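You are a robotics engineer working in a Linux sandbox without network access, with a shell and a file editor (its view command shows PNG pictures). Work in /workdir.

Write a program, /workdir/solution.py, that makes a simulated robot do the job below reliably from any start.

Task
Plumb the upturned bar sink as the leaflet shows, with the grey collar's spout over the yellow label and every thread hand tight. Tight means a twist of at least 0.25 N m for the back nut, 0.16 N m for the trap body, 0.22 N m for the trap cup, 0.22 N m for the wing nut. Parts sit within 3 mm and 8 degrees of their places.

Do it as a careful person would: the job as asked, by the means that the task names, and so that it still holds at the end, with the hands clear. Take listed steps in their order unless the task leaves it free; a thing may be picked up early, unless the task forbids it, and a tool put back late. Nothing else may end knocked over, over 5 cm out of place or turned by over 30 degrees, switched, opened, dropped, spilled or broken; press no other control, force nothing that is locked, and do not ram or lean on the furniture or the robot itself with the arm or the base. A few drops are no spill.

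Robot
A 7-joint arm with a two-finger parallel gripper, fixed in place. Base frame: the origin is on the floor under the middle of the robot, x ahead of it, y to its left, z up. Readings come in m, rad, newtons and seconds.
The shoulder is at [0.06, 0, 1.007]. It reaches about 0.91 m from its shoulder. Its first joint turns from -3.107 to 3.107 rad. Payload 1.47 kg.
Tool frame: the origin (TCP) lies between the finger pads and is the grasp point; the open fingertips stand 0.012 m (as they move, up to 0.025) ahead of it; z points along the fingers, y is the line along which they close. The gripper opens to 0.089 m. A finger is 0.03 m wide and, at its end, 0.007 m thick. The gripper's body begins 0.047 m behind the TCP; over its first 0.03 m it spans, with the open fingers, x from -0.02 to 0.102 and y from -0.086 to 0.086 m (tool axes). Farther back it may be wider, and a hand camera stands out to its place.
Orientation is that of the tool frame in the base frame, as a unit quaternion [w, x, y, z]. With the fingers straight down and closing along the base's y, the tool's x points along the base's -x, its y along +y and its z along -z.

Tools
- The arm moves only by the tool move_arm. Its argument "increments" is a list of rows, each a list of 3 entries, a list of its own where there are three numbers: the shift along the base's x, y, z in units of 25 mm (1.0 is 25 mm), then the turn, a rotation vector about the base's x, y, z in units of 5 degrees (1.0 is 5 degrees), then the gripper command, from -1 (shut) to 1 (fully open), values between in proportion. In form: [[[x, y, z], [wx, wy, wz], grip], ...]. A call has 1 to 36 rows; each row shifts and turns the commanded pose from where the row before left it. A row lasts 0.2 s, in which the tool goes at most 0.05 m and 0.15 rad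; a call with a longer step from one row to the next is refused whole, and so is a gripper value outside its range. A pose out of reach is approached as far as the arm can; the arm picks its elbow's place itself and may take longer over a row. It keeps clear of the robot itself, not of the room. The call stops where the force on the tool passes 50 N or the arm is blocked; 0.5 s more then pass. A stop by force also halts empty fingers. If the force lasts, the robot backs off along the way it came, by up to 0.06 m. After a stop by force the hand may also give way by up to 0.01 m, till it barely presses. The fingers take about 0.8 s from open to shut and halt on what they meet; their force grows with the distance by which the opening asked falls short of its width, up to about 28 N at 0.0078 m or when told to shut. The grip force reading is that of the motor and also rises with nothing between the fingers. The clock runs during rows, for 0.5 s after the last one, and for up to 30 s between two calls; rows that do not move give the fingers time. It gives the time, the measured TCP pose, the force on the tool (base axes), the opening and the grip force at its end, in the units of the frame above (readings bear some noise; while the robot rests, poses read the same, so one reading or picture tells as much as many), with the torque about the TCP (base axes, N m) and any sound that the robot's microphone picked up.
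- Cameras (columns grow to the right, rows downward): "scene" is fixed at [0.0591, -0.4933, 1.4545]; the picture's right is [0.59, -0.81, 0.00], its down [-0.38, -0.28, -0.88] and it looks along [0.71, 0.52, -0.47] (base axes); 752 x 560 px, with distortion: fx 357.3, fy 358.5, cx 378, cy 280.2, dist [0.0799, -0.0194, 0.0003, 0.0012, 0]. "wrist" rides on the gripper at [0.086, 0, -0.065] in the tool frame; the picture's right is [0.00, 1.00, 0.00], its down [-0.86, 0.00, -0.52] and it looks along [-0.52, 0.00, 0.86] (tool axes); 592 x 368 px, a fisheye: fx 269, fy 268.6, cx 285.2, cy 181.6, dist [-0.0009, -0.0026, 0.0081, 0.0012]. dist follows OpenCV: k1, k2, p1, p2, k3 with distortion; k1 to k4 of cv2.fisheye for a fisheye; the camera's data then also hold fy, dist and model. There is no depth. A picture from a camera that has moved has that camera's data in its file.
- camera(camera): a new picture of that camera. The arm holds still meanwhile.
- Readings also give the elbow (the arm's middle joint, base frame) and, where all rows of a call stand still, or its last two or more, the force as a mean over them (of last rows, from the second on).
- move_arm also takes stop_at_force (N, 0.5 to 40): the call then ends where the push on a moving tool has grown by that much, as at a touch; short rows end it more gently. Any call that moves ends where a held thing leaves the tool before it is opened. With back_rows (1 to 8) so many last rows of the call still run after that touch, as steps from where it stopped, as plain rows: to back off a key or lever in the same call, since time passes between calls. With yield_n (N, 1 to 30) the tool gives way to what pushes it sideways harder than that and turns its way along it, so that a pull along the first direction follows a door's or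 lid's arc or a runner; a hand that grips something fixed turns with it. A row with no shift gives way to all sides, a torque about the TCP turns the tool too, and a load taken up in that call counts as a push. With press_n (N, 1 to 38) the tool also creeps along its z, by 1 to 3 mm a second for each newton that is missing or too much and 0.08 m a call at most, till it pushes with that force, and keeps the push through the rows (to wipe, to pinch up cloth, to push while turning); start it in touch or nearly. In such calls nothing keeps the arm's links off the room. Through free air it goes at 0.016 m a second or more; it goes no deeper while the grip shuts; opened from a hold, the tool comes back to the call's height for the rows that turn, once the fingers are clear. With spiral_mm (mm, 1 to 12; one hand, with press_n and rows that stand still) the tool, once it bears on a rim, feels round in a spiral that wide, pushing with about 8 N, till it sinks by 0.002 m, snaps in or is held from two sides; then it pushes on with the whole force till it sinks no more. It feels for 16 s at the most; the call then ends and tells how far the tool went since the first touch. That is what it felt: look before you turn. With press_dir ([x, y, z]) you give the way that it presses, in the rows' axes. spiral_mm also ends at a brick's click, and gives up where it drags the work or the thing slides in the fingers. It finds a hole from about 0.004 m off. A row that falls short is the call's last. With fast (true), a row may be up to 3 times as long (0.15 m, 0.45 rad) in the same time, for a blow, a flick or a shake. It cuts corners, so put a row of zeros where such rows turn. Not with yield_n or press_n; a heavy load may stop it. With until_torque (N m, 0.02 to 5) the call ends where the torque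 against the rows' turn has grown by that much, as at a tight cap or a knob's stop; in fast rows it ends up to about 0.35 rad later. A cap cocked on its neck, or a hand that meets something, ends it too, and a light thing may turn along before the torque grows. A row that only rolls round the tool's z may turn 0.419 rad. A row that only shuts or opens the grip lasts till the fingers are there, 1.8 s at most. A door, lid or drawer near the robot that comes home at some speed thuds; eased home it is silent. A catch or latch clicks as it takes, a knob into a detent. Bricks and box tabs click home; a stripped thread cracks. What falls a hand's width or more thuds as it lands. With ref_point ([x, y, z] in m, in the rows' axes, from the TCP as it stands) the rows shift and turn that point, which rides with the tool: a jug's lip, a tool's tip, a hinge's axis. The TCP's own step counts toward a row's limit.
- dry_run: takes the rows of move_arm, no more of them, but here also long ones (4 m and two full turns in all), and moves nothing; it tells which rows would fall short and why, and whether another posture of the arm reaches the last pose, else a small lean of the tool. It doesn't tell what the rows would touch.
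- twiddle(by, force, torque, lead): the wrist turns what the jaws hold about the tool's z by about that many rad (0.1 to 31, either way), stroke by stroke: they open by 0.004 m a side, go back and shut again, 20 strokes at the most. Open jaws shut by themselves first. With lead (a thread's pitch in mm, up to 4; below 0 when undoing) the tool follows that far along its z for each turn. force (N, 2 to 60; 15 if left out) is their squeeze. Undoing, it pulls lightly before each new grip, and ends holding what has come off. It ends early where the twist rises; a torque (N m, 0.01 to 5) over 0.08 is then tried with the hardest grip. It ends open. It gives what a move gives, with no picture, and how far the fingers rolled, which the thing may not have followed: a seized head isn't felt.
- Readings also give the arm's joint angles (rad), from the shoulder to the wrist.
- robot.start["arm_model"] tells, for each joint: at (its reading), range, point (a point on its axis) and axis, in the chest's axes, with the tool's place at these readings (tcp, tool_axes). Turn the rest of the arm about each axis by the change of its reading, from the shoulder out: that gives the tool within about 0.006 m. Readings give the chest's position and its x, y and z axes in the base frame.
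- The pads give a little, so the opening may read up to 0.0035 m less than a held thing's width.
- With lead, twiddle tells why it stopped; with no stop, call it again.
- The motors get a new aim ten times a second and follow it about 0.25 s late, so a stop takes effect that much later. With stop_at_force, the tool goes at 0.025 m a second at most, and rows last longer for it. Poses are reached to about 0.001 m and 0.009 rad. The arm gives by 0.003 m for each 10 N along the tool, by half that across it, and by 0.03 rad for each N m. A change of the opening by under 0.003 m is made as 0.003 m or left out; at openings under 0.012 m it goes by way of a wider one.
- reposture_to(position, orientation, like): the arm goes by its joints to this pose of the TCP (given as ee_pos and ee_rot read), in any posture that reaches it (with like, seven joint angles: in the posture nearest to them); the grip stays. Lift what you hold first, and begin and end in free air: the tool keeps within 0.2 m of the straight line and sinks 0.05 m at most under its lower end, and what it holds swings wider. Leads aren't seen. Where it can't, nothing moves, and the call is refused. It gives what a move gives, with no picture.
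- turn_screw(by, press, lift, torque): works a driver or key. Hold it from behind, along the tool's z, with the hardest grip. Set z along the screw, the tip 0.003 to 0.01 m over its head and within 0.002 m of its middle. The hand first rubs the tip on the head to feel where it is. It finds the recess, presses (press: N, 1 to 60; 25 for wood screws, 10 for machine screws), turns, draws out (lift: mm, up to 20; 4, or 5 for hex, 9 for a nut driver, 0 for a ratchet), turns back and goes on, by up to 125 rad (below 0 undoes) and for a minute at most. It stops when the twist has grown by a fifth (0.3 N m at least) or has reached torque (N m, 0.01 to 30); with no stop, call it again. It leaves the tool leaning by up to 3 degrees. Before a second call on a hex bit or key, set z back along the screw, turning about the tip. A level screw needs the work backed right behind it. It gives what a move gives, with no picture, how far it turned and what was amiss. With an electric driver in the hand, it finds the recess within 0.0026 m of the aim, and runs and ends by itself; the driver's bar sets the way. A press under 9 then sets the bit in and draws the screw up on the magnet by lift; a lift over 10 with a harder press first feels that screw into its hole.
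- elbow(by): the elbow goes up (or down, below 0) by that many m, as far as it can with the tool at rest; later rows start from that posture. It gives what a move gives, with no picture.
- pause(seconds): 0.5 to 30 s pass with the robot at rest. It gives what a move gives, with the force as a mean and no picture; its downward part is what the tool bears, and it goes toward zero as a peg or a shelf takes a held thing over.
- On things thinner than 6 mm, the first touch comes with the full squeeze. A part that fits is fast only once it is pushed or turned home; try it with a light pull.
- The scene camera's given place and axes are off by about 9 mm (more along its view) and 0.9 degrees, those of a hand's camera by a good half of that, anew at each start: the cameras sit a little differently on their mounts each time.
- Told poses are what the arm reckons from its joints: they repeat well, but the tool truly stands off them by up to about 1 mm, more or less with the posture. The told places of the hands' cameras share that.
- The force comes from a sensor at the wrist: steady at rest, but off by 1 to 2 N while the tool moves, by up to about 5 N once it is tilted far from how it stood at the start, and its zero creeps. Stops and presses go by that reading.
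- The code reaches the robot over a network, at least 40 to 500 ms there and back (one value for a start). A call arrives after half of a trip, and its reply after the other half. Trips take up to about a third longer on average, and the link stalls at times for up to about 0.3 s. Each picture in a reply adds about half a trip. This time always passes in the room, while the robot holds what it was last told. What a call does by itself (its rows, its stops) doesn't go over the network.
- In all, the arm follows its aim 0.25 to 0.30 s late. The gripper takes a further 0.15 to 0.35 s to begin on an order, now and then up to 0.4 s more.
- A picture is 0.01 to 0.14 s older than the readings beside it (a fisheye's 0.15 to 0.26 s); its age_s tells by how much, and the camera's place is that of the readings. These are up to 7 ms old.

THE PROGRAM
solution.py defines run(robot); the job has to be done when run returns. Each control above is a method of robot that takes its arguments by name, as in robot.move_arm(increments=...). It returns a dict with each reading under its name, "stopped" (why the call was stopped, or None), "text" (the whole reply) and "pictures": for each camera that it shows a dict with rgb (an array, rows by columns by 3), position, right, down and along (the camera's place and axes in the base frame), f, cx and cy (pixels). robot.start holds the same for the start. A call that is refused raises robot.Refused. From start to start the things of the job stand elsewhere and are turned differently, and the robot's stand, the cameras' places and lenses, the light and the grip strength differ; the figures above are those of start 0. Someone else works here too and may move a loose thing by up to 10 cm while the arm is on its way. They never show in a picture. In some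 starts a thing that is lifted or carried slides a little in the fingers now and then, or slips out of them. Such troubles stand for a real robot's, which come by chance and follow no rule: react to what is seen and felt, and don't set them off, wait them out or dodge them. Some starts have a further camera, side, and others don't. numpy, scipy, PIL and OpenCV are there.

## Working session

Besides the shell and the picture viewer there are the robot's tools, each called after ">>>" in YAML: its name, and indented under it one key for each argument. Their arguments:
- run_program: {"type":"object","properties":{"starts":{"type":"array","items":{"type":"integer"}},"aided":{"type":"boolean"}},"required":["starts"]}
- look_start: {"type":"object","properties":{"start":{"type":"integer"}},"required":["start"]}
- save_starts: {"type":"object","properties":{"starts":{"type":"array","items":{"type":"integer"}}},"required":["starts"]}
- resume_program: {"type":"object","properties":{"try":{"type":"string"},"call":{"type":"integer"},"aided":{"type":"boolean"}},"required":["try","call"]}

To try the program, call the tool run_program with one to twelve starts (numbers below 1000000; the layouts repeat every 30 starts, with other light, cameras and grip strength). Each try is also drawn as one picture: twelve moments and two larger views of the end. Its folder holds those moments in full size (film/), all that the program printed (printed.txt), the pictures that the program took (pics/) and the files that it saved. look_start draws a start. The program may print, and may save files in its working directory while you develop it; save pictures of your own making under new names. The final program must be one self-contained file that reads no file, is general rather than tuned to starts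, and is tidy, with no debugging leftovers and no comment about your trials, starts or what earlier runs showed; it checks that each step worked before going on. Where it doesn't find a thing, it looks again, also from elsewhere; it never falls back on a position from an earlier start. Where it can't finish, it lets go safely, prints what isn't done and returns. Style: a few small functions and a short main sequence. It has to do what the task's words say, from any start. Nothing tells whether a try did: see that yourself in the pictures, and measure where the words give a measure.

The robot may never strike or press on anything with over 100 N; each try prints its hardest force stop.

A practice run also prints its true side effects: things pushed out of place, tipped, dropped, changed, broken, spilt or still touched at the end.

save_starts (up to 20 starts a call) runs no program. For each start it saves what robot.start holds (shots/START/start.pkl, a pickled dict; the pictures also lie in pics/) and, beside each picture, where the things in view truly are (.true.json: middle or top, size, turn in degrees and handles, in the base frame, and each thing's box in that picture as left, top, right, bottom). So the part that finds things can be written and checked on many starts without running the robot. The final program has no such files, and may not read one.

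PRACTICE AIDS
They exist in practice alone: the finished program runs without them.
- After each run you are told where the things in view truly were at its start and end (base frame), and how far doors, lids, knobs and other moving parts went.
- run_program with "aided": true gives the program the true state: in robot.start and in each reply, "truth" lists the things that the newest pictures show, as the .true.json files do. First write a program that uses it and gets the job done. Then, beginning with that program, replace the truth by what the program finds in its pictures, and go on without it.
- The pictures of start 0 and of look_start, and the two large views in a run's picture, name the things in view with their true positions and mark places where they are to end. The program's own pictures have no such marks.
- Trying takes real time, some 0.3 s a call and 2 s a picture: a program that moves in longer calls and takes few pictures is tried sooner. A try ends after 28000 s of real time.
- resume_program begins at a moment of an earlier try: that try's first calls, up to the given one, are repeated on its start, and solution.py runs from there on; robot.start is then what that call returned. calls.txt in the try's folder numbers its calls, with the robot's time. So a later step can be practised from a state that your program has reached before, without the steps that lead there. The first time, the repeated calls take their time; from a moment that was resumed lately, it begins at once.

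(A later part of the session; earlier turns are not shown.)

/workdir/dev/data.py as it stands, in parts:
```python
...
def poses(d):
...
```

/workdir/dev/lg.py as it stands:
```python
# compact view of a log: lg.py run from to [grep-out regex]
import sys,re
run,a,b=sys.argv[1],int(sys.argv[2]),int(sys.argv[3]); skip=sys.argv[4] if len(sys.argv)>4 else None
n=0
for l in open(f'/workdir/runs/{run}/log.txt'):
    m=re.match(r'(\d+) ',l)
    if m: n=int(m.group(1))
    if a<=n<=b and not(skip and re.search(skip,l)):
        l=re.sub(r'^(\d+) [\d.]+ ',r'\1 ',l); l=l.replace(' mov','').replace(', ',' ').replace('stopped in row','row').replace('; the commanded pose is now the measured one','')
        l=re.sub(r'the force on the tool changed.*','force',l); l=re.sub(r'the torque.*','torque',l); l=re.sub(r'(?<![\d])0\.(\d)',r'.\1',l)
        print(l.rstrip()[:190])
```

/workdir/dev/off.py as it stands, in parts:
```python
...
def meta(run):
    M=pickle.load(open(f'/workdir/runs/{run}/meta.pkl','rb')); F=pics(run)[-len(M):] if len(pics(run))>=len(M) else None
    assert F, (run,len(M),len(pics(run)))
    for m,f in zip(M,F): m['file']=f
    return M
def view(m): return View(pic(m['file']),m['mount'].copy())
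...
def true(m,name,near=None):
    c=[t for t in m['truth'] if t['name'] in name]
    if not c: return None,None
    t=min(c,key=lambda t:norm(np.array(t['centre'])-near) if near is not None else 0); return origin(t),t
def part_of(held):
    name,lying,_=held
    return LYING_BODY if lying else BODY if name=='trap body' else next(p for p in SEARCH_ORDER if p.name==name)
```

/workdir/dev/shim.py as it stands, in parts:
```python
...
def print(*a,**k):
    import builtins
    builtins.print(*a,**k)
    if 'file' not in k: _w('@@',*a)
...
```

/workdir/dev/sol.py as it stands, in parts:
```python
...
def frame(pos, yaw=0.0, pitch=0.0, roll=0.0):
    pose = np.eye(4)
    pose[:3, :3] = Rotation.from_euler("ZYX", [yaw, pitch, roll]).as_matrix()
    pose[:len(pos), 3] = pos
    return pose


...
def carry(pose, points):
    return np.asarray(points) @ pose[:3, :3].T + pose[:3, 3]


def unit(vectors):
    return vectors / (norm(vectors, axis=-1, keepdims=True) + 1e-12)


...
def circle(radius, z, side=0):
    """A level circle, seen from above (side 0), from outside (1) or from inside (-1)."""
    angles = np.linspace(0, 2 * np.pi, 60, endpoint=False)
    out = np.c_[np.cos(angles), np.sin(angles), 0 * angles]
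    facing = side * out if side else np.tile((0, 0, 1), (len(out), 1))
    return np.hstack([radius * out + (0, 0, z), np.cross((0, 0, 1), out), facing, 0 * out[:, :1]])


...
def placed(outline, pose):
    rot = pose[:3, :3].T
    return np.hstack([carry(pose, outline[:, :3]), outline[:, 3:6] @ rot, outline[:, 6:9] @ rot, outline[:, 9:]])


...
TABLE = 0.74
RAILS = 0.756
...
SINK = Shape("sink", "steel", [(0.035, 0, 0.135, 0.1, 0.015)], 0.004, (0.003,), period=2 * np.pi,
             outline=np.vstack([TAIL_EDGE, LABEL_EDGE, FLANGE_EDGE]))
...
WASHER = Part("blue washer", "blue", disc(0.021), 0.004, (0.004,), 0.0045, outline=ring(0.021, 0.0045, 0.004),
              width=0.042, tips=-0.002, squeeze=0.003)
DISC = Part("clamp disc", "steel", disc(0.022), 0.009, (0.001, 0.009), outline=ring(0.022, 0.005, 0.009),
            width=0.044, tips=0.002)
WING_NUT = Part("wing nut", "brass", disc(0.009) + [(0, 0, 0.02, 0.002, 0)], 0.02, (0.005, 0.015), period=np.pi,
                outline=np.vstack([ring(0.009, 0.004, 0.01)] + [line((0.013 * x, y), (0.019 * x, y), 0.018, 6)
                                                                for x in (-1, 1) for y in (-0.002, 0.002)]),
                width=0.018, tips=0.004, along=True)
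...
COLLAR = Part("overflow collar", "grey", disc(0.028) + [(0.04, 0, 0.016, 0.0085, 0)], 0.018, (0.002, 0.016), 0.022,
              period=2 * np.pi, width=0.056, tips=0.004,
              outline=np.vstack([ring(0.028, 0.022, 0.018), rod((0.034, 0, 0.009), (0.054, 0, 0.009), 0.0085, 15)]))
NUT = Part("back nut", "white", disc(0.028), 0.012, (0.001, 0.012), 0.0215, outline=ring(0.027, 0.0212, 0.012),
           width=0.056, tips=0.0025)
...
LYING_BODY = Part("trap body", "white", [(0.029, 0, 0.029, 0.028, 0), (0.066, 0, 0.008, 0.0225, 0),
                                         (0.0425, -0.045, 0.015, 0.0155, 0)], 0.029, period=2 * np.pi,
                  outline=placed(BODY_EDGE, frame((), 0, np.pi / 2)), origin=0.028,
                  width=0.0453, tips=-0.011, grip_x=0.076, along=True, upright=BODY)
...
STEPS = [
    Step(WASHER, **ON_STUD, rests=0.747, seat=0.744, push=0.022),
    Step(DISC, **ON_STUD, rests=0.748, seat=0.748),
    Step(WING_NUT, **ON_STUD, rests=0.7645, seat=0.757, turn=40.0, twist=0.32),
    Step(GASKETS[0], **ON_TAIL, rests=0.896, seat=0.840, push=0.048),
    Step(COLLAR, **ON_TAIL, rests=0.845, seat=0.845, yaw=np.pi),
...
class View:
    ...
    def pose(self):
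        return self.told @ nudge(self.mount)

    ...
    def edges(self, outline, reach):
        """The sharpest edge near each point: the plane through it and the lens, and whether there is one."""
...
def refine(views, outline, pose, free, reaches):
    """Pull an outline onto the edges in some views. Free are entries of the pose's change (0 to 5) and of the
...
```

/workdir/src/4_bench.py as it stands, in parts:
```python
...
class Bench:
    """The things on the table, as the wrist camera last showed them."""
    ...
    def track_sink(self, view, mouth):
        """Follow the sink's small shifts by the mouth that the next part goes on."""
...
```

View /tmp/a.png

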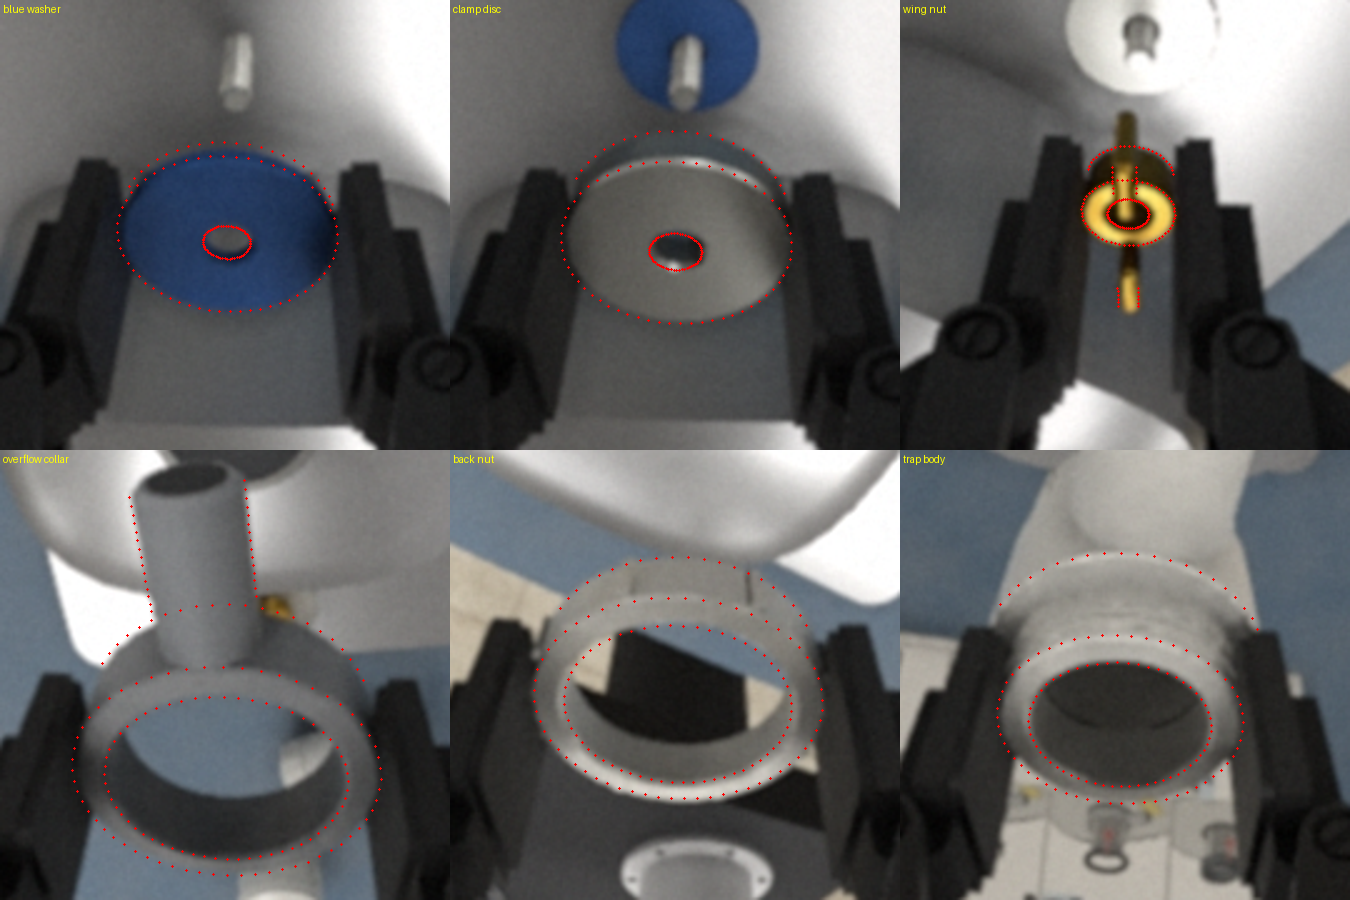

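```bash
cd /workdir; python3 dev/lg.py 032_start90 100 106 'settle'; python3 dev/lg.py 032_start90 107 164 | grep '##';  python3 dev/lg.py 032_start94 415 430 'settle' | head -12; python3 dev/lg.py 032_start94 431 490 | grep '##'; echo; grep -c spiral_mm runs/032*/log.txt; grep -B3 -A2 "lower mov press_n" runs/032*/log.txt | grep "press_n" | cut -c1-140; grep "## push" runs/032*/log.txt | awk '{print $3,$4,$5,$6}' | sort | tr '\n' ';'
```

```text
100 pick_up>pick_up [.6614 -.232 .7851] y-.77 t0 j.39 F[.1 .0 -.2] T.01 o.0592 g.1
101 pick_up>pick_up>feel [.661 -.232 .7655] y-.77 t0 j.39 F[.1 .1 .1] T.02 o.0592 g.0
102 pick_up>pick_up>grip [.661 -.232 .7657] y-.77 t0 j.39 F[.1 .3 .1] T.02 o.0432 g25.2
103 pick_up camera
## took clamp disc  at [ .6612 -.2324  .74  ] yaw -.0 ERR [ .2 -1.4 -.5] 144.0 tilt 0
104 line_up>travel [.6614 -.2319 .8367] y-.77 t0 j.39 F[-.1 .3 .0] T.01 o.0333 g.0 STOP row 2: the held thing left the tool
@@ clamp disc: the hand did not get through (row 2: the held thing left the tool)
105 recover>survey>travel [.6612 -.2316 .9059] y-.77 t0 j.39 F[.0 .4 .1] T.0 o.0333 g.2
106 recover>survey>travel [.6615 -.2317 .9764] y-.77 t0 j.39 F[.0 .2 -.2] T.01 o.0333 g.1
## locate clamp disc score=.74 share=.71 at [ .6569 -.2364  .74  ] yaw .0 ERR [ .9 -1.4  .5] 146.0 tilt 0
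## took clamp disc  at [ .6566 -.2368  .74  ] yaw -.0 ERR [ .6 -.8 -.5] 146.0 tilt 0
## track sink share=.57 at [.6679 .0741 .74  ] yaw 85.6 ERR [ 2. -0.  0.] .6 tilt 0
## track sink share=.6 at [.6672 .0738 .74  ] yaw 85.1 ERR [ 1.3 -.4  0. ] .1 tilt 0
## hold clamp disc  at [.6798 .218  .8188] yaw 118.5 ERR [ .8 -0.   .3] 140.5 tilt 0
## plan clamp disc share=.5 shift=[.22 .03 0.  ] at [.6798 .2182 .8188] yaw 118.5 ERR [.8 .2 .3] 140.5 tilt 0
## fitted clamp disc  bar sink [.669 .109 .818] 85.0 0 | clamp disc [.679 .218 .752] -22.0 0
416 pick_up>pick_up>feel [.5942 .4935 .7642] y.75 t5 j.01 F[-.5 -.2 .6] T.0 o.0709 g.1
417 pick_up>pick_up>grip [.5942 .4935 .7644] y.75 t5 j.01 F[-.4 -.3 .8] T.0 o.0541 g23.9
418 pick_up camera
## took back nut  at [.5954 .4947 .74  ] yaw -.0 ERR [ 1.4  .7 -0. ] -178.0 tilt 0
419 set_aside>travel [.5939 .4936 .8346] y.75 t5 j.01 F[-.2 -.1 .9] T-.02 o.0541 g23.9
420 set_aside>travel [.5866 .4872 .9052] y.75 t5 j.01 F[-.2 .0 .6] T.0 o.0449 g.0 STOP row 2: the held thing left the tool heard: thud
@@ back nut: the hand did not get through (row 2: the held thing left the tool)
421 recover>survey>travel [.5719 .473 .9749] y.75 t5 j.01 F[.1 -.1 .0] T.0 o.0449 g.1
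422 recover>survey>travel [.5572 .4601 1.0405] y.75 t5 j.01 F[-.1 .0 .6] T-.01 o.0449 g.1
423 recover>survey>travel [.4846 .3926 1.0403] y.75 t5 j.01 F[-.2 -.1 .6] T.0 o.0449 g.1
424 recover>survey>travel rep [.4394 -.2426 1.0401] y-.57 t0 j.00 F[-.2 .0 .4] T.0 o.0449 g.1
425 recover>survey>travel [.4394 -.2426 1.0402] y-.57 t0 j.00 F[-.4 -.1 .4] T.0 o.0449 g.1
## locate back nut score=.54 share=.56 at [.5887 .4901 .74  ] yaw .0 ERR [1.7 1.1 0. ] -178.0 tilt 0
## took back nut  at [.5887 .4901 .74  ] yaw .0 ERR [ 1.7  1.1 -0. ] -178.0 tilt 0
## hold back nut  at [ .6002 -.1797  .7706] yaw -121.5 ERR [ 1.2 -.7  .6] -177.5 tilt 0
## plan back nut share=.54 shift=[.12 .39 0.  ] at [ .5998 -.1799  .7706] yaw -121.5 ERR [ .8 -.9  .6] -177.5 tilt 0
## locate back nut score=.49 share=.56 at [ .6006 -.1788  .74  ] yaw .0 ERR [1.6 .2 0. ] -56.0 tilt 0
## took back nut  at [ .6008 -.1785  .74  ] yaw -.0 ERR [ 1.8 -.5 -0. ] -56.0 tilt 0
## track sink share=1.0 at [.5097 .2347 .74  ] yaw -88.0 ERR [ .9 -.2  0. ] .0 tilt 0
## hold back nut  at [.4657 .2121 .941 ] yaw 46.1 ERR [ .7  .1 -0. ] -56.9 tilt 0
## plan back nut share=.48 shift=[ .79 -.12  0.  ] at [.4663 .2126 .941 ] yaw 46.1 ERR [1.3 .6 0. ] -56.9 tilt 0

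runs/032_start102/log.txt:0
runs/032_start108/log.txt:1
runs/032_start110/log.txt:1
runs/032_start115/log.txt:0
runs/032_start117/log.txt:0
runs/032_start90/log.txt:1
runs/032_start91/log.txt:0
runs/032_start94/log.txt:1
runs/032_start102/log.txt:67 111.6 lower mov press_n [0.4765, 0.0843, 0.7825] y-1.57 t0 j1.77 F[0.2, -0.2, -0.1] T-0.01 o0.0422 g10.4 
runs/032_start108/log.txt:67 79.6 lower mov press_n [0.5607, 0.0487, 0.7925] y-1.58 t0 j1.67 F[-0.3, -1.0, 4.7] T0.0 o0.042 g6.7 
runs/032_start108/log.txt:68 85.3 lower mov press_n spiral_mm [0.5605, 0.0482, 0.7857] y-1.57 t0 j1.65 F[0.7, 0.0, -0.2] T0.0 o0.0416 g6.6 S
runs/032_start108/log.txt:193 242.8 lower mov press_n [0.5615, 0.0482, 0.7936] y-0.98 t0 j1.09 F[-2.3, -0.4, 4.6] T0.01 o0.018 g27.2 
runs/032_start108/log.txt-194 245.4 roll mov press_n [0.5614, 0.0483, 0.7934] y-2.18 t0 j2.19 F[-1.0, -0.1, 3.2] T0.04 o0.018 g26.8 
runs/032_start110/log.txt:69 88.1 lower mov press_n [0.4985, 0.1054, 0.7795] y-1.68 t0 j1.87 F[-1.8, -0.9, 4.8] T0.04 o0.042 g8.4 
runs/032_start110/log.txt:99 129.0 lower mov press_n [0.4974, 0.0966, 0.8] y-1.69 t0 j1.97 F[-1.7, -0.3, 4.6] T0.0 o0.043 g25.2 
runs/032_start110/log.txt:100 135.5 lower mov press_n spiral_mm [0.4961, 0.1022, 0.7942] y-1.69 t0 j1.98 F[-0.1, -0.2, -0.1] T0.0 o0.0427 g2
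runs/032_start115/log.txt:75 108.1 lower mov press_n [0.5757, 0.0838, 0.7853] y-1.57 t0 j1.72 F[0.6, -2.1, 0.6] T0.0 o0.042 g11.1 
runs/032_start90/log.txt:79 107.0 lower mov press_n [0.6794, 0.2182, 0.7944] y1.49 t0 j-1.13 F[-2.4, -0.8, 4.3] T0.03 o0.0416 g8.1 
runs/032_start90/log.txt:80 112.0 lower mov press_n spiral_mm [0.6787, 0.2193, 0.7684] y1.49 t1 j-1.13 F[0.1, 0.2, -0.2] T0.02 o0.0416 g7.1 
runs/032_start90/log.txt:161 227.4 lower mov press_n [0.6795, 0.2185, 0.7817] y1.49 t0 j-1.13 F[0.1, 0.4, -0.6] T0.01 o0.0429 g25.0 
runs/032_start94/log.txt:70 99.2 lower mov press_n [0.5145, 0.0893, 0.7932] y-1.53 t0 j1.66 F[-0.5, -1.1, 3.4] T0.0 o0.0419 g7.9 
runs/032_start94/log.txt:71 103.4 lower mov press_n spiral_mm [0.514, 0.0892, 0.7864] y-1.53 t0 j1.65 F[-0.2, 0.0, 0.2] T0.0 o0.0416 g7.5 ST
runs/032_start94/log.txt:168 251.4 lower mov press_n [0.5145, 0.09, 0.7941] y-0.93 t0 j1.18 F[-2.8, -0.8, 4.2] T0.0 o0.0182 g26.6 
runs/032_start94/log.txt-169 254.2 roll mov press_n [0.5148, 0.0899, 0.7938] y-2.13 t0 j2.31 F[0.7, 0.4, 2.7] T0.03 o0.0182 g26.5 
blue washer over=-0.26 ;blue washer over=-0.42 ;blue washer over=-0.44 ;blue washer over=-0.57 ;blue washer over=0.01 ;blue washer over=0.31 ;blue washer over=0.33 ;blue washer over=0.44 ;lower black gasket over=-0.44;lower black gasket over=0.04;lower black gasket over=0.27;lower black gasket over=0.4;lower black gasket over=45.07;lower black gasket over=45.18;lower black gasket over=46.14;lower black gasket over=47.84;lower black gasket over=48.64;lower black gasket over=48.84;lower black gasket over=49.07;lower black gasket over=49.76;lower black gasket over=49.86;lower black gasket over=51.67;lower black gasket over=51.87;lower black gasket over=51.97;lower black gasket over=52.27;upper black gasket over=-0.3;upper black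 gasket over=-0.74;upper black gasket over=0.2;upper black gasket over=0.5;upper black gasket over=21.39;upper black gasket over=24.61;upper black gasket over=25.24;upper black gasket over=26.01;upper black gasket over=26.11;upper black gasket over=27.0;upper black gasket over=28.0;upper black gasket over=28.61;upper black gasket over=28.91;
```

```bash
cd /workdir; for s in 91 94 102 108; do echo == $s; grep "push_home>feel\|## push\|slip_over.*o0.05[4-7]\|hold.*gasket" runs/032_start$s/log.txt | awk '/gasket  at/{f=1} f' | sed -E 's/^[0-9]+ [0-9.]+ //; s/push_home>feel mov \[[0-9.]+, [0-9.]+, /z/; s/STOP.*/STOP/; s/ t[0-9] j[-0-9.]+//; s/ T[-0-9.]+//; s/## push.*over/   over/; s/## hold (.*) at.*ERR/\1 ERR/; s/slip_over mov \[[0-9.]+, [0-9.]+, /slip /' | tr '\n' '|' | sed 's/over=[-0-9.]*|/&\n/g' | sed 's/, / /g'; done
```

```text
== 91
lower black gasket  ERR [-0.1  0.6 -0.3] 91.5 tilt 0|slip 0.9144] y0.58 F[-0.6 0.0 0.1] o0.0545 g1.0 |z0.9202] y2.15 F[-0.6 0.3 0.0] o0.042 g0.0 |z0.8723] y2.15 F[-0.5 0.6 0.2] o0.0481 g0.1 |z0.8682] y2.15 F[-1.6 -0.6 4.9] o0.0484 g0.5 |   over=0.04|
upper black gasket  ERR [ 0.2 -0.6  0.3] 91.4 tilt 0|slip 0.916] y0.58 F[-0.5 0.2 0.4] o0.0577 g13.8 |z0.9212] y2.15 F[-0.3 0.6 2.6] o0.042 g0.3 |z0.9192] y2.15 F[-1.2 -0.2 2.2] o0.0481 g0.0 STOP|   over=28.0|
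z0.9199] y0.59 F[-0.3 0.7 0.6] o0.0423 g0.1 |z0.9182] y0.59 F[-1.1 0.3 0.4] o0.0481 g0.1 STOP|   over=27.0|
z0.9198] y1.38 F[-0.3 0.5 0.3] o0.042 g0.0 |z0.9177] y1.38 F[-0.5 0.4 0.8] o0.0452 g0.1 STOP|   over=26.11|
z0.9198] y-0.22 F[-0.5 0.2 0.4] o0.0415 g0.1 |z0.9173] y-0.22 F[-1.6 -0.8 4.2] o0.0412 g7.1 STOP|   over=25.24|
z0.9194] y2.15 F[-0.7 0.2 0.5] o0.042 g0.1 |z0.9125] y2.15 F[-0.4 0.3 1.1] o0.0487 g0.0 STOP|   over=21.39|
z0.919] y0.59 F[-0.6 0.2 0.6] o0.0415 g0.1 |z0.8986] y0.58 F[-1.2 -0.2 9.9] o0.0487 g4.0 |z0.8902] y0.58 F[-5.6 -3.5 21.1] o0.0499 g5.6 |   over=-0.74|
== 94
lower black gasket  ERR [ 1.3  0.8 -0.4] 96.6 tilt 0|slip 0.9161] y0.48 F[-0.5 0.2 0.1] o0.0561 g2.8 |z0.9214] y2.05 F[-1.1 -0.7 2.4] o0.0419 g0.1 |z0.9205] y2.05 F[-1.3 -0.5 1.3] o0.0479 g0.1 STOP|   over=52.27|
z0.9212] y0.48 F[-0.5 -0.2 0.8] o0.0419 g0.1 STOP|z0.9202] y0.48 F[-0.5 -0.2 0.5] o0.0479 g0.1 STOP|   over=51.97|
z0.921] y1.28 F[-1.0 -0.5 2.1] o0.0419 g0.0 |z0.9201] y1.28 F[-0.6 -0.3 0.9] o0.0479 g0.0 STOP|   over=51.87|
z0.9209] y-0.32 F[-0.6 -0.3 1.5] o0.0419 g0.0 |z0.9199] y-0.32 F[-0.2 -0.2 0.7] o0.0479 g0.1 STOP|   over=51.67|
z0.9205] y2.05 F[-0.4 -0.4 1.6] o0.0419 g0.3 |z0.9134] y2.05 F[0.0 -0.1 0.1] o0.0472 g0.1 STOP|   over=45.07|
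z0.9204] y0.48 F[-0.2 0.0 0.3] o0.0419 g0.0 |z0.8816] y0.48 F[-5.7 -2.2 16.4] o0.0485 g2.9 |z0.8685] y0.48 F[-6.7 -3.3 18.8] o0.0488 g3.8 |   over=0.4|
upper black gasket  ERR [ 1.2  0.2 -0.4] 96.7 tilt 0|slip 0.916] y0.48 t10 j-0.00 F[-0.5 -0.2 0.5] o0.0578 g12.1 |z0.9203] y2.05 F[-0.4 0.0 0.5] o0.0419 g0.1 |z0.8948] y2.05 F[-0.3 0.0 0.7] o0.0479 g0.1 |z0.8913] y2.05 F[-2.0 -0.7 7.2] o0.0488 g1.8 |   over=0.2|
== 102
lower black gasket  ERR [1.3 0.  0.4] 86.3 tilt 0|slip 0.9164] y0.50 F[0.1 0.3 -0.1] o0.057 g6.3 |z0.9214] y2.08 F[-0.3 -0.1 1.2] o0.0425 g0.6 |z0.918] y2.08 F[0.0 0.0 0.1] o0.0485 g0.1 STOP|   over=49.86|
z0.92] y0.50 F[0.0 0.2 -0.2] o0.0425 g0.1 |z0.9179] y0.50 F[-0.1 -0.1 0.4] o0.0485 g0.2 STOP|   over=49.76|
z0.9197] y1.31 F[0.0 0.3 0.0] o0.0425 g0.1 |z0.9179] y1.31 F[0.3 -0.5 1.4] o0.0433 g2.8 STOP|   over=49.07|
z0.9193] y-0.30 F[0.0 0.2 -0.2] o0.0414 g0.1 |z0.9169] y-0.30 F[-0.6 -0.2 0.6] o0.0477 g0.0 STOP|   over=48.64|
z0.9199] y2.07 F[0.2 0.2 -0.2] o0.0414 g0.1 |z0.877] y2.07 F[-2.5 -0.9 8.9] o0.0488 g2.6 |z0.8676] y2.07 F[-3.5 -1.4 13.8] o0.0492 g3.5 |   over=-0.44|
upper black gasket  ERR [ 0.9  0.1 -0.6] 86.4 tilt 0|z0.9242] y2.08 F[-1.0 0.1 1.8] o0.0422 g0.0 STOP|z0.8942] y2.08 F[0.0 0.3 0.0] o0.0481 g0.2 |z0.8908] y2.08 F[-2.1 -1.0 6.8] o0.0488 g1.2 |   over=-0.3|
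slip 0.9749] y0.51 F[-0.1 0.0 -0.1] o0.0544 g0.8 |== 108
lower black gasket  ERR [-0.1 -0.9 -0.5] 90.5 tilt 0|slip 0.9166] y0.38 F[0.1 0.1 0.1] o0.0561 g4.8 |z0.9221] y1.95 F[-0.2 -0.2 2.6] o0.0425 g0.1 |z0.917] y1.94 F[0.0 0.2 0.1] o0.0484 g0.1 STOP|   over=48.84|
z0.9209] y0.38 F[0.2 0.5 0.1] o0.0425 g0.1 |z0.916] y0.38 F[0.1 0.2 0.1] o0.0484 g0.1 STOP|   over=47.84|
z0.9203] y1.17 F[-0.3 0.2 -0.1] o0.0425 g0.0 |z0.9143] y1.17 F[0.1 0.1 -0.2] o0.0484 g0.1 STOP|   over=46.14|
z0.9202] y-0.42 F[0.0 0.1 0.1] o0.0425 g0.2 |z0.9134] y-0.42 F[0.2 0.9 1.1] o0.048 g1.7 STOP|   over=45.18|
z0.9199] y1.94 F[0.1 0.1 0.2] o0.0416 g0.2 |z0.877] y1.95 F[-2.1 -0.8 8.4] o0.0484 g1.8 |z0.8683] y1.95 F[-4.0 -1.7 14.2] o0.0493 g3.2 |   over=0.27|
upper black gasket  ERR [-0.1 -0.6 -0.6] 90.3 tilt 0|slip 0.9162] y0.37 F[0.2 0.2 0.0] o0.0557 g1.1 |z0.9215] y-1.20 F[-0.1 -0.2 2.0] o0.0416 g0.1 |z0.9202] y-1.20 F[-0.7 -0.2 0.9] o0.0475 g0.0 STOP|   over=28.91|
z0.921] y0.37 F[0.4 0.0 1.6] o0.0416 g0.2 |z0.9199] y0.37 F[0.0 0.1 0.1] o0.0475 g0.0 STOP|   over=28.61|
z0.9207] y1.17 F[-0.9 -0.3 2.0] o0.0416 g0.1 |z0.9173] y1.17 F[0.1 -0.1 0.4] o0.0475 g0.0 STOP|   over=26.01|
z0.9201] y-0.43 F[0.3 0.2 0.1] o0.0416 g0.0 |z0.9159] y-0.43 F[-0.3 -0.4 0.9] o0.0475 g0.1 STOP|   over=24.61|
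z0.92] y-1.20 F[0.3 -0.1 0.2] o0.0416 g0.0 |z0.9002] y-1.20 F[0.5 -0.2 8.3] o0.0488 g0.8 |z0.8915] y-1.20 F[-1.0 -0.3 12.7] o0.0495 g2.4 |   over=0.5|
```

```bash
cd /workdir; cat > /tmp/t.py <<'E'
import sys; sys.path.insert(0,'/workdir/dev')
from off import *
runs=[f'032_start{s}' for s in (90,91,94,102,108,115,117)]
from collections import defaultdict
out=defaultdict(list)
for r in runs:
    M=meta(r)
    for i,m in enumerate(M):
        if not m['held']: continue
        p=part_of(m['held']); est=m['pose']@m['held'][2]; R=m['pose'][:3,:3]
        T,t=true(m,p.name,est[:3,3])
        if T is None or t['tilt']>3: continue
        if 'line_up' in m['who'] and (i+1==len(M) or 'line_up' not in M[i+1]['who']):
            st=next(s for s in STEPS if s.part is p); S,_=true(m,'bar sink')
            sink=M[i+1]['poses']['sink'] if i+1<len(M) else None
            b=Bench(None); b.poses[SINK]=m['poses']['sink']; b.track_sink(view(m),st.mouth); sink=b.poses[SINK]
            e1=1000*R.T@(est-T)[:3,3]; e2=1000*R.T@(carry(sink,(st.post,0,0))-carry(S,(st.post,0,0)))
            out[p.name.split()[-1]+p.name[:1],'line'].append(np.r_[e1,e2[:2]])
        elif m['who']=='pick_up': out[p.name.split()[-1]+p.name[:1],'took'].append(1000*R.T@(est-T)[:3,3])
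np.set_printoptions(precision=1,suppress=True,linewidth=200)
for k,v in sorted(out.items()):
    v=np.array(v); print(k,len(v),'mean',v.mean(0),'sd',v.std(0), ('rel x',v[:,0]-v[:,3],'y',v[:,1]-v[:,4]) if k[1]=='line' else '')
E
python3 /tmp/t.py | sed 's/array//g'
```

```text
('bodyt', 'line') 1 mean [ 0.  -0.2  0.3  0.3  0.4] sd [0. 0. 0. 0. 0.] ('rel x', ([-0.2]), 'y', ([-0.7]))
('bodyt', 'took') 1 mean [0.2 0.6 0. ] sd [0. 0. 0.] 
('collaro', 'line') 4 mean [-0.2 -0.3 -0.1 -0.5 -0.3] sd [0.5 0.5 0.5 0.4 0.6] ('rel x', ([ 0.6,  0.5,  0.1, -0. ]), 'y', ([-0.6, -0.2,  0.5,  0.4]))
('collaro', 'took') 7 mean [0.1 0.2 0. ] sd [0.6 0.7 0.2] 
('discc', 'line') 7 mean [ 0.2  0.3 -0.  -0.2  0.4] sd [0.3 0.4 0.4 0.4 0.8] ('rel x', ([ 0.3, -0.4,  1.2,  0.2,  0.7, -0. ,  0.8]), 'y', ([-0.2,  0.1,  0.4, -0.7, -1.2, -0.3,  1.1]))
('discc', 'took') 8 mean [0.2 0.1 0.5] sd [0.7 0.5 0. ] 
('gasketl', 'line') 4 mean [ 0.6  0.2  0.2 -0.1  0.2] sd [0.8 0.6 0.4 0.6 0.6] ('rel x', ([0.3, 0.6, 1.4, 0.3]), 'y', ([-1.7,  0.3,  0.7,  0.8]))
('gasketl', 'took') 4 mean [ 0.8  0.1 -0. ] sd [0.7 0.4 0.5] 
('gasketu', 'line') 4 mean [ 0.4  0.5  0.4 -0.2  0.6] sd [0.6 0.1 0.4 0.7 0.4] ('rel x', ([-0.1,  0.3,  1.1,  1. ]), 'y', ([-0.4,  0. ,  0.3, -0.4]))
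('gasketu', 'took') 4 mean [ 0.3 -0.  -0.2] sd [0.6 0.3 0.5] 
('nutb', 'line') 4 mean [ 0.7  0.  -0.1 -0.2  0.3] sd [0.3 0.4 0.4 0.7 0.3] ('rel x', ([ 1. , -0. ,  1.1,  1.5]), 'y', ([-0.4, -0.4, -0. , -0.1]))
('nutb', 'took') 8 mean [1.  0.5 0. ] sd [0.7 0.5 0.1] 
('nutw', 'line') 7 mean [-0.6 -0.   0.  -0.4  0.1] sd [0.4 0.7 0.3 0.2 0.6] ('rel x', ([ 0.3, -0.5, -0.5, -0.4, -0.1, -0.8,  0.3]), 'y', ([ 0.1, -1.1, -0.6, -0.4,  0.7, -0.6,  0.9]))
('nutw', 'took') 9 mean [-0.1  0.2  0. ] sd [0.9 0.4 0.1] 
('sealr', 'line') 1 mean [ 0.6  0.   0.  -0.6  0.1] sd [0. 0. 0. 0. 0.] ('rel x', ([1.2]), 'y', ([-0.1]))
('sealr', 'took') 1 mean [-0.1 -0.4  0. ] sd [0. 0. 0.] 
('washerb', 'line') 8 mean [ 1.   0.2  0.1 -0.3  0.5] sd [0.5 0.6 0.5 0.4 0.7] ('rel x', ([1.9, 0.4, 2.2, 1.1, 1.9, 0.2, 1.2, 1.2]), 'y', ([ 0. , -0.5, -0.6, -0.1, -1.3, -0.2, -0.4,  0.6]))
('washerb', 'took') 8 mean [ 0.7  0.1 -0. ] sd [0.9 0.6 0. ] 
```

```bash
cd /workdir; cat > dev/par.py <<'E'
# fit the radii and heights of a part's circles to all recorded pictures
import sys; sys.path.insert(0,'/workdir/dev')
from off import *
np.set_printoptions(precision=1,suppress=True,linewidth=200)
def samples(part,runs):
    S=[]
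    for r in runs:
        M=meta(r)
        for i,m in enumerate(M):
            if m['held'] and part_of(m['held']) is part: est=m['pose']@m['held'][2]; kind='took' if m['who']=='pick_up' else 'hand'
            elif m['who'].endswith('pick_up>pick_up') and i+1<len(M) and M[i+1]['held'] and part_of(M[i+1]['held']) is part: est=M[i+1]['pose']@M[i+1]['held'][2]; kind='hover'
            else: continue
            T,t=true(m,part.name,est[:3,3])
            if T is None or (t['tilt']>1 and part is not LYING_BODY) or norm((T-est)[:3,3])>0.004: continue
            if kind=='hand': T[2,3]=est[2,3]
            else: T[2,3]=(RAILS if T[2,3]>0.75 else TABLE) if part is not LYING_BODY else 0.768
            S.append((kind,view(m),T))
    return S
def build(spec,th): return np.vstack([circle(th[2*k],th[2*k+1],s[2]) for k,s in enumerate(spec)])
def fit(S,spec,extra=None,prior=0.002):
    th0=np.array([s[:2] for s in spec],float).ravel(); th=th0.copy(); off=np.zeros((len(S),2))
    for reach in (0.0015,0.001,0.0008,0.0008):
        o=build(spec,th); found=[v.edges(placed(o,frame(d)@T),reach) for (k,v,T),d in zip(S,off)]
        def res(x,split=False):
            o=build(spec,x[:len(th)]); D=x[len(th):].reshape(-1,2); out=[]
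            for (k,v,T),d,(pl,ok) in zip(S,D,found):
                seen=carry(inv(v.pose)@frame(d)@T,o[:,:3]); e=v.picture['f']*np.sum(pl*seen,1)/norm(seen,axis=1)
                out.append(np.where(ok,e,np.nan) if split else e[ok])
            return out if split else np.concatenate(out+[D.ravel()/0.0007*0.7,(x[:len(th)]-th0)/prior*0.5])
        x=least_squares(res,np.r_[th,off.ravel()],loss='cauchy',f_scale=0.5,x_scale=0.001,max_nfev=12).x; th=x[:len(th)]; off=x[len(th):].reshape(-1,2)
    E=np.array(res(x,True)); kinds=np.array([s[0] for s in S])
    for k,s in enumerate(spec): print('   ',s,'->',np.round(th[2*k:2*k+2]*1000,2).tolist(),{kd:round(float(np.mean(abs(E[kinds==kd,60*k:60*k+60])<0.6)),2) for kd in ('hover','took','hand') if (kinds==kd).any()})
    return build(spec,th)
def bias(S,o,free=[0,1],reaches=(0.002,0.0013,0.001)):
    for kd in ('hover','took','hand'):
        e=[]
        for k,v,T in S:
            if k!=kd: continue
            q,sh=refine([v],o,T,free,reaches); tool=v.pose[:3,0]; ax=np.array([np.cross(tool,(0,0,1))*-1,tool,(0,0,1)]); ax[0]=unit(ax[0])
            e.append(np.r_[1000*ax@(q-T)[:3,3],100*sh])
        if e: print('      ',kd,len(e),np.mean(e,0),'sd',np.std(e,0))
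E
cat > /tmp/t.py <<'E'
import sys; sys.path.insert(0,'/workdir/dev')
from par import *
runs=[f'032_start{s}' for s in (90,91,94,102,108,115,117)]
specs={WASHER:[(.021,.004,0),(.0045,.004,0),(.021,0,1),(.0045,0,-1)],DISC:[(.022,.009,0),(.005,.009,0),(.022,0,1)],
 COLLAR:[(.0275,.018,0),(.022,.018,0),(.0275,0,1),(.022,0,-1)],NUT:[(.027,.012,0),(.0212,.012,0),(.027,0,1),(.0212,0,-1)],WING_NUT:[(.009,.01,0),(.004,.01,0),(.009,0,1)]}
for p in list(specs)[int(sys.argv[1])::2]:
    S=samples(p,runs); print(p.name,len(S)); bias(S,p.outline); o=fit(S,specs[p]); bias(S,o); print('    free z'); bias(S,o,[0,1,2])
E
(OMP_NUM_THREADS=1 python3 /tmp/t.py 0 > /tmp/p1 & OMP_NUM_THREADS=1 python3 /tmp/t.py 1 > /tmp/p2; wait); cat /tmp/p1 /tmp/p2
```

```text
blue washer 32
       hover 8 [ 0.7 -0.   0.  72.1] sd [0.9 0.7 0.  2.1]
       took 8 [ 0.9  0.1  0.  58.6] sd [0.8 0.5 0.  3.7]
       hand 16 [ 1.   0.3  0.  42.6] sd [0.5 0.7 0.  3.6]
    (0.021, 0.004, 0) -> [20.91, 3.35] {'hover': 0.75, 'took': 0.67, 'hand': 0.44}
    (0.0045, 0.004, 0) -> [4.44, 2.98] {'hover': 0.81, 'took': 0.81, 'hand': 0.46}
    (0.021, 0, 1) -> [20.72, 0.64] {'hover': 0.17, 'took': 0.2, 'hand': 0.34}
    (0.0045, 0, -1) -> [4.64, 1.21] {'hover': 0.14, 'took': 0.09, 'hand': 0.45}
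       hover 8 [ 0.1 -0.   0.  74.4] sd [ 0.8  0.6  0.  10.6]
       took 8 [-0.  -0.   0.  62.1] sd [0.7 0.5 0.  3.8]
       hand 16 [ 0.1  0.3  0.  63.1] sd [0.5 0.6 0.  2.8]
    free z
       hover 8 [-0.  -0.  -0.3 74.5] sd [ 0.8  0.6  0.4 11. ]
       took 8 [ 0.   0.   0.  63.1] sd [0.5 0.5 0.4 3.8]
       hand 16 [ 0.1  0.3  0.  63.9] sd [0.5 0.6 0.5 2.6]
overflow collar 21
       hover 7 [ 0.3  0.   0.  73.1] sd [0.4 0.8 0.  8.3]
       took 7 [ 0.3  0.5  0.  47.6] sd [0.3 0.6 0.  6.1]
       hand 7 [ 0.3  0.2  0.  42.4] sd [0.8 0.6 0.  6.2]
    (0.0275, 0.018, 0) -> [27.91, 16.77] {'hover': 0.9, 'took': 0.5, 'hand': 0.5}
    (0.022, 0.018, 0) -> [21.83, 16.35] {'hover': 0.78, 'took': 0.74, 'hand': 0.44}
    (0.0275, 0, 1) -> [28.09, 0.18] {'hover': 0.05, 'took': 0.11, 'hand': 0.15}
    (0.022, 0, -1) -> [21.7, 0.56] {'hover': 0.18, 'took': 0.25, 'hand': 0.43}
       hover 7 [-0.3 -0.   0.  73.4] sd [0.5 0.8 0.  5.3]
       took 7 [-0.4  0.2  0.  61.8] sd [0.5 0.6 0.  3.7]
       hand 7 [-0.6  0.1  0.  59.1] sd [0.7 0.8 0.  5.2]
    free z
       hover 7 [-0.2 -0.   0.1 74.4] sd [0.4 0.8 0.4 6.1]
       took 7 [-0.4  0.2 -0.  63.9] sd [0.4 0.6 0.4 4.2]
       hand 7 [-0.5  0.1 -0.  61.5] sd [0.9 0.8 0.6 4.5]
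wing nut 34
       hover 9 [ 0.   0.1  0.  58.3] sd [ 0.6  0.6  0.  10. ]
       took 9 [-0.3  0.   0.  36.8] sd [0.8 0.5 0.  4.6]
       hand 16 [-1.2  0.4  0.  37.4] sd [0.5 0.6 0.  4.8]
    (0.009, 0.01, 0) -> [8.36, 10.79] {'hover': 0.74, 'took': 0.73, 'hand': 0.8}
    (0.004, 0.01, 0) -> [4.87, 10.87] {'hover': 0.56, 'took': 0.71, 'hand': 0.8}
    (0.009, 0, 1) -> [8.61, 0.17] {'hover': 0.24, 'took': 0.11, 'hand': 0.31}
       hover 9 [ 0.5  0.3  0.  72.4] sd [ 0.5  0.6  0.  12.6]
       took 9 [ 0.2  0.2  0.  68. ] sd [ 0.6  0.4  0.  12.7]
       hand 16 [-0.3  0.1  0.  81.8] sd [0.4 0.6 0.  8.1]
    free z
       hover 9 [ 0.7  0.3  0.4 73.1] sd [ 1.1  0.6  1.5 12. ]
       took 9 [ 0.3  0.2  0.2 68.6] sd [ 1.2  0.4  1.1 12.2]
       hand 16 [-0.4  0.1 -0.1 81.9] sd [0.7 0.6 0.6 8.1]
clamp disc 30
       hover 8 [ 0.4 -0.1  0.  65.3] sd [0.8 0.6 0.  8.2]
       took 8 [ 0.2  0.2  0.  48.4] sd [0.7 0.5 0.  8.4]
       hand 14 [ 0.5  0.5  0.  42.5] sd [0.3 0.5 0.  6.4]
    (0.022, 0.009, 0) -> [21.55, 9.14] {'hover': 0.92, 'took': 0.58, 'hand': 0.53}
    (0.005, 0.009, 0) -> [5.27, 9.86] {'hover': 0.68, 'took': 0.96, 'hand': 0.71}
    (0.022, 0, 1) -> [21.74, 1.75] {'hover': 0.12, 'took': 0.16, 'hand': 0.27}
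       hover 8 [ 0.7 -0.2  0.  77.9] sd [0.9 0.6 0.  7.7]
       took 8 [ 0.7  0.2  0.  77.3] sd [0.7 0.4 0.  4.5]
       hand 14 [ 1.   0.3  0.  67.3] sd [0.3 0.5 0.  9.4]
    free z
       hover 8 [ 0.3 -0.2 -0.6 76.9] sd [0.7 0.6 0.4 6.7]
       took 8 [ 0.9  0.2  0.2 76.3] sd [0.5 0.4 0.3 3.9]
       hand 14 [ 1.1  0.3  0.1 67.8] sd [ 0.4  0.5  0.4 10.1]
back nut 22
       hover 8 [ 0.9  0.2  0.  52.2] sd [0.8 0.6 0.  3.2]
       took 8 [ 1.3  0.5  0.  55.9] sd [0.6 0.4 0.  6.5]
       hand 6 [ 0.9 -0.1  0.  46.3] sd [0.5 0.3 0.  7. ]
    (0.027, 0.012, 0) -> [27.99, 10.88] {'hover': 0.86, 'took': 0.59, 'hand': 0.52}
    (0.0212, 0.012, 0) -> [21.76, 10.46] {'hover': 0.89, 'took': 0.79, 'hand': 0.5}
    (0.027, 0, 1) -> [28.09, 0.24] {'hover': 0.2, 'took': 0.23, 'hand': 0.25}
    (0.0212, 0, -1) -> [21.83, 0.33] {'hover': 0.27, 'took': 0.44, 'hand': 0.41}
       hover 8 [-0.1  0.3  0.  82.1] sd [0.6 0.4 0.  5.4]
       took 8 [-0.1  0.5  0.  75. ] sd [0.6 0.4 0.  4.6]
       hand 6 [-0.4 -0.   0.  63.8] sd [0.3 0.3 0.  5.1]
    free z
       hover 8 [-0.1  0.3  0.1 82.8] sd [0.5 0.4 0.3 5.7]
       took 8 [-0.1  0.5  0.  76.1] sd [0.5 0.4 0.3 4.1]
       hand 6 [-0.3 -0.   0.1 63.8] sd [0.4 0.3 0.3 5.8]
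```

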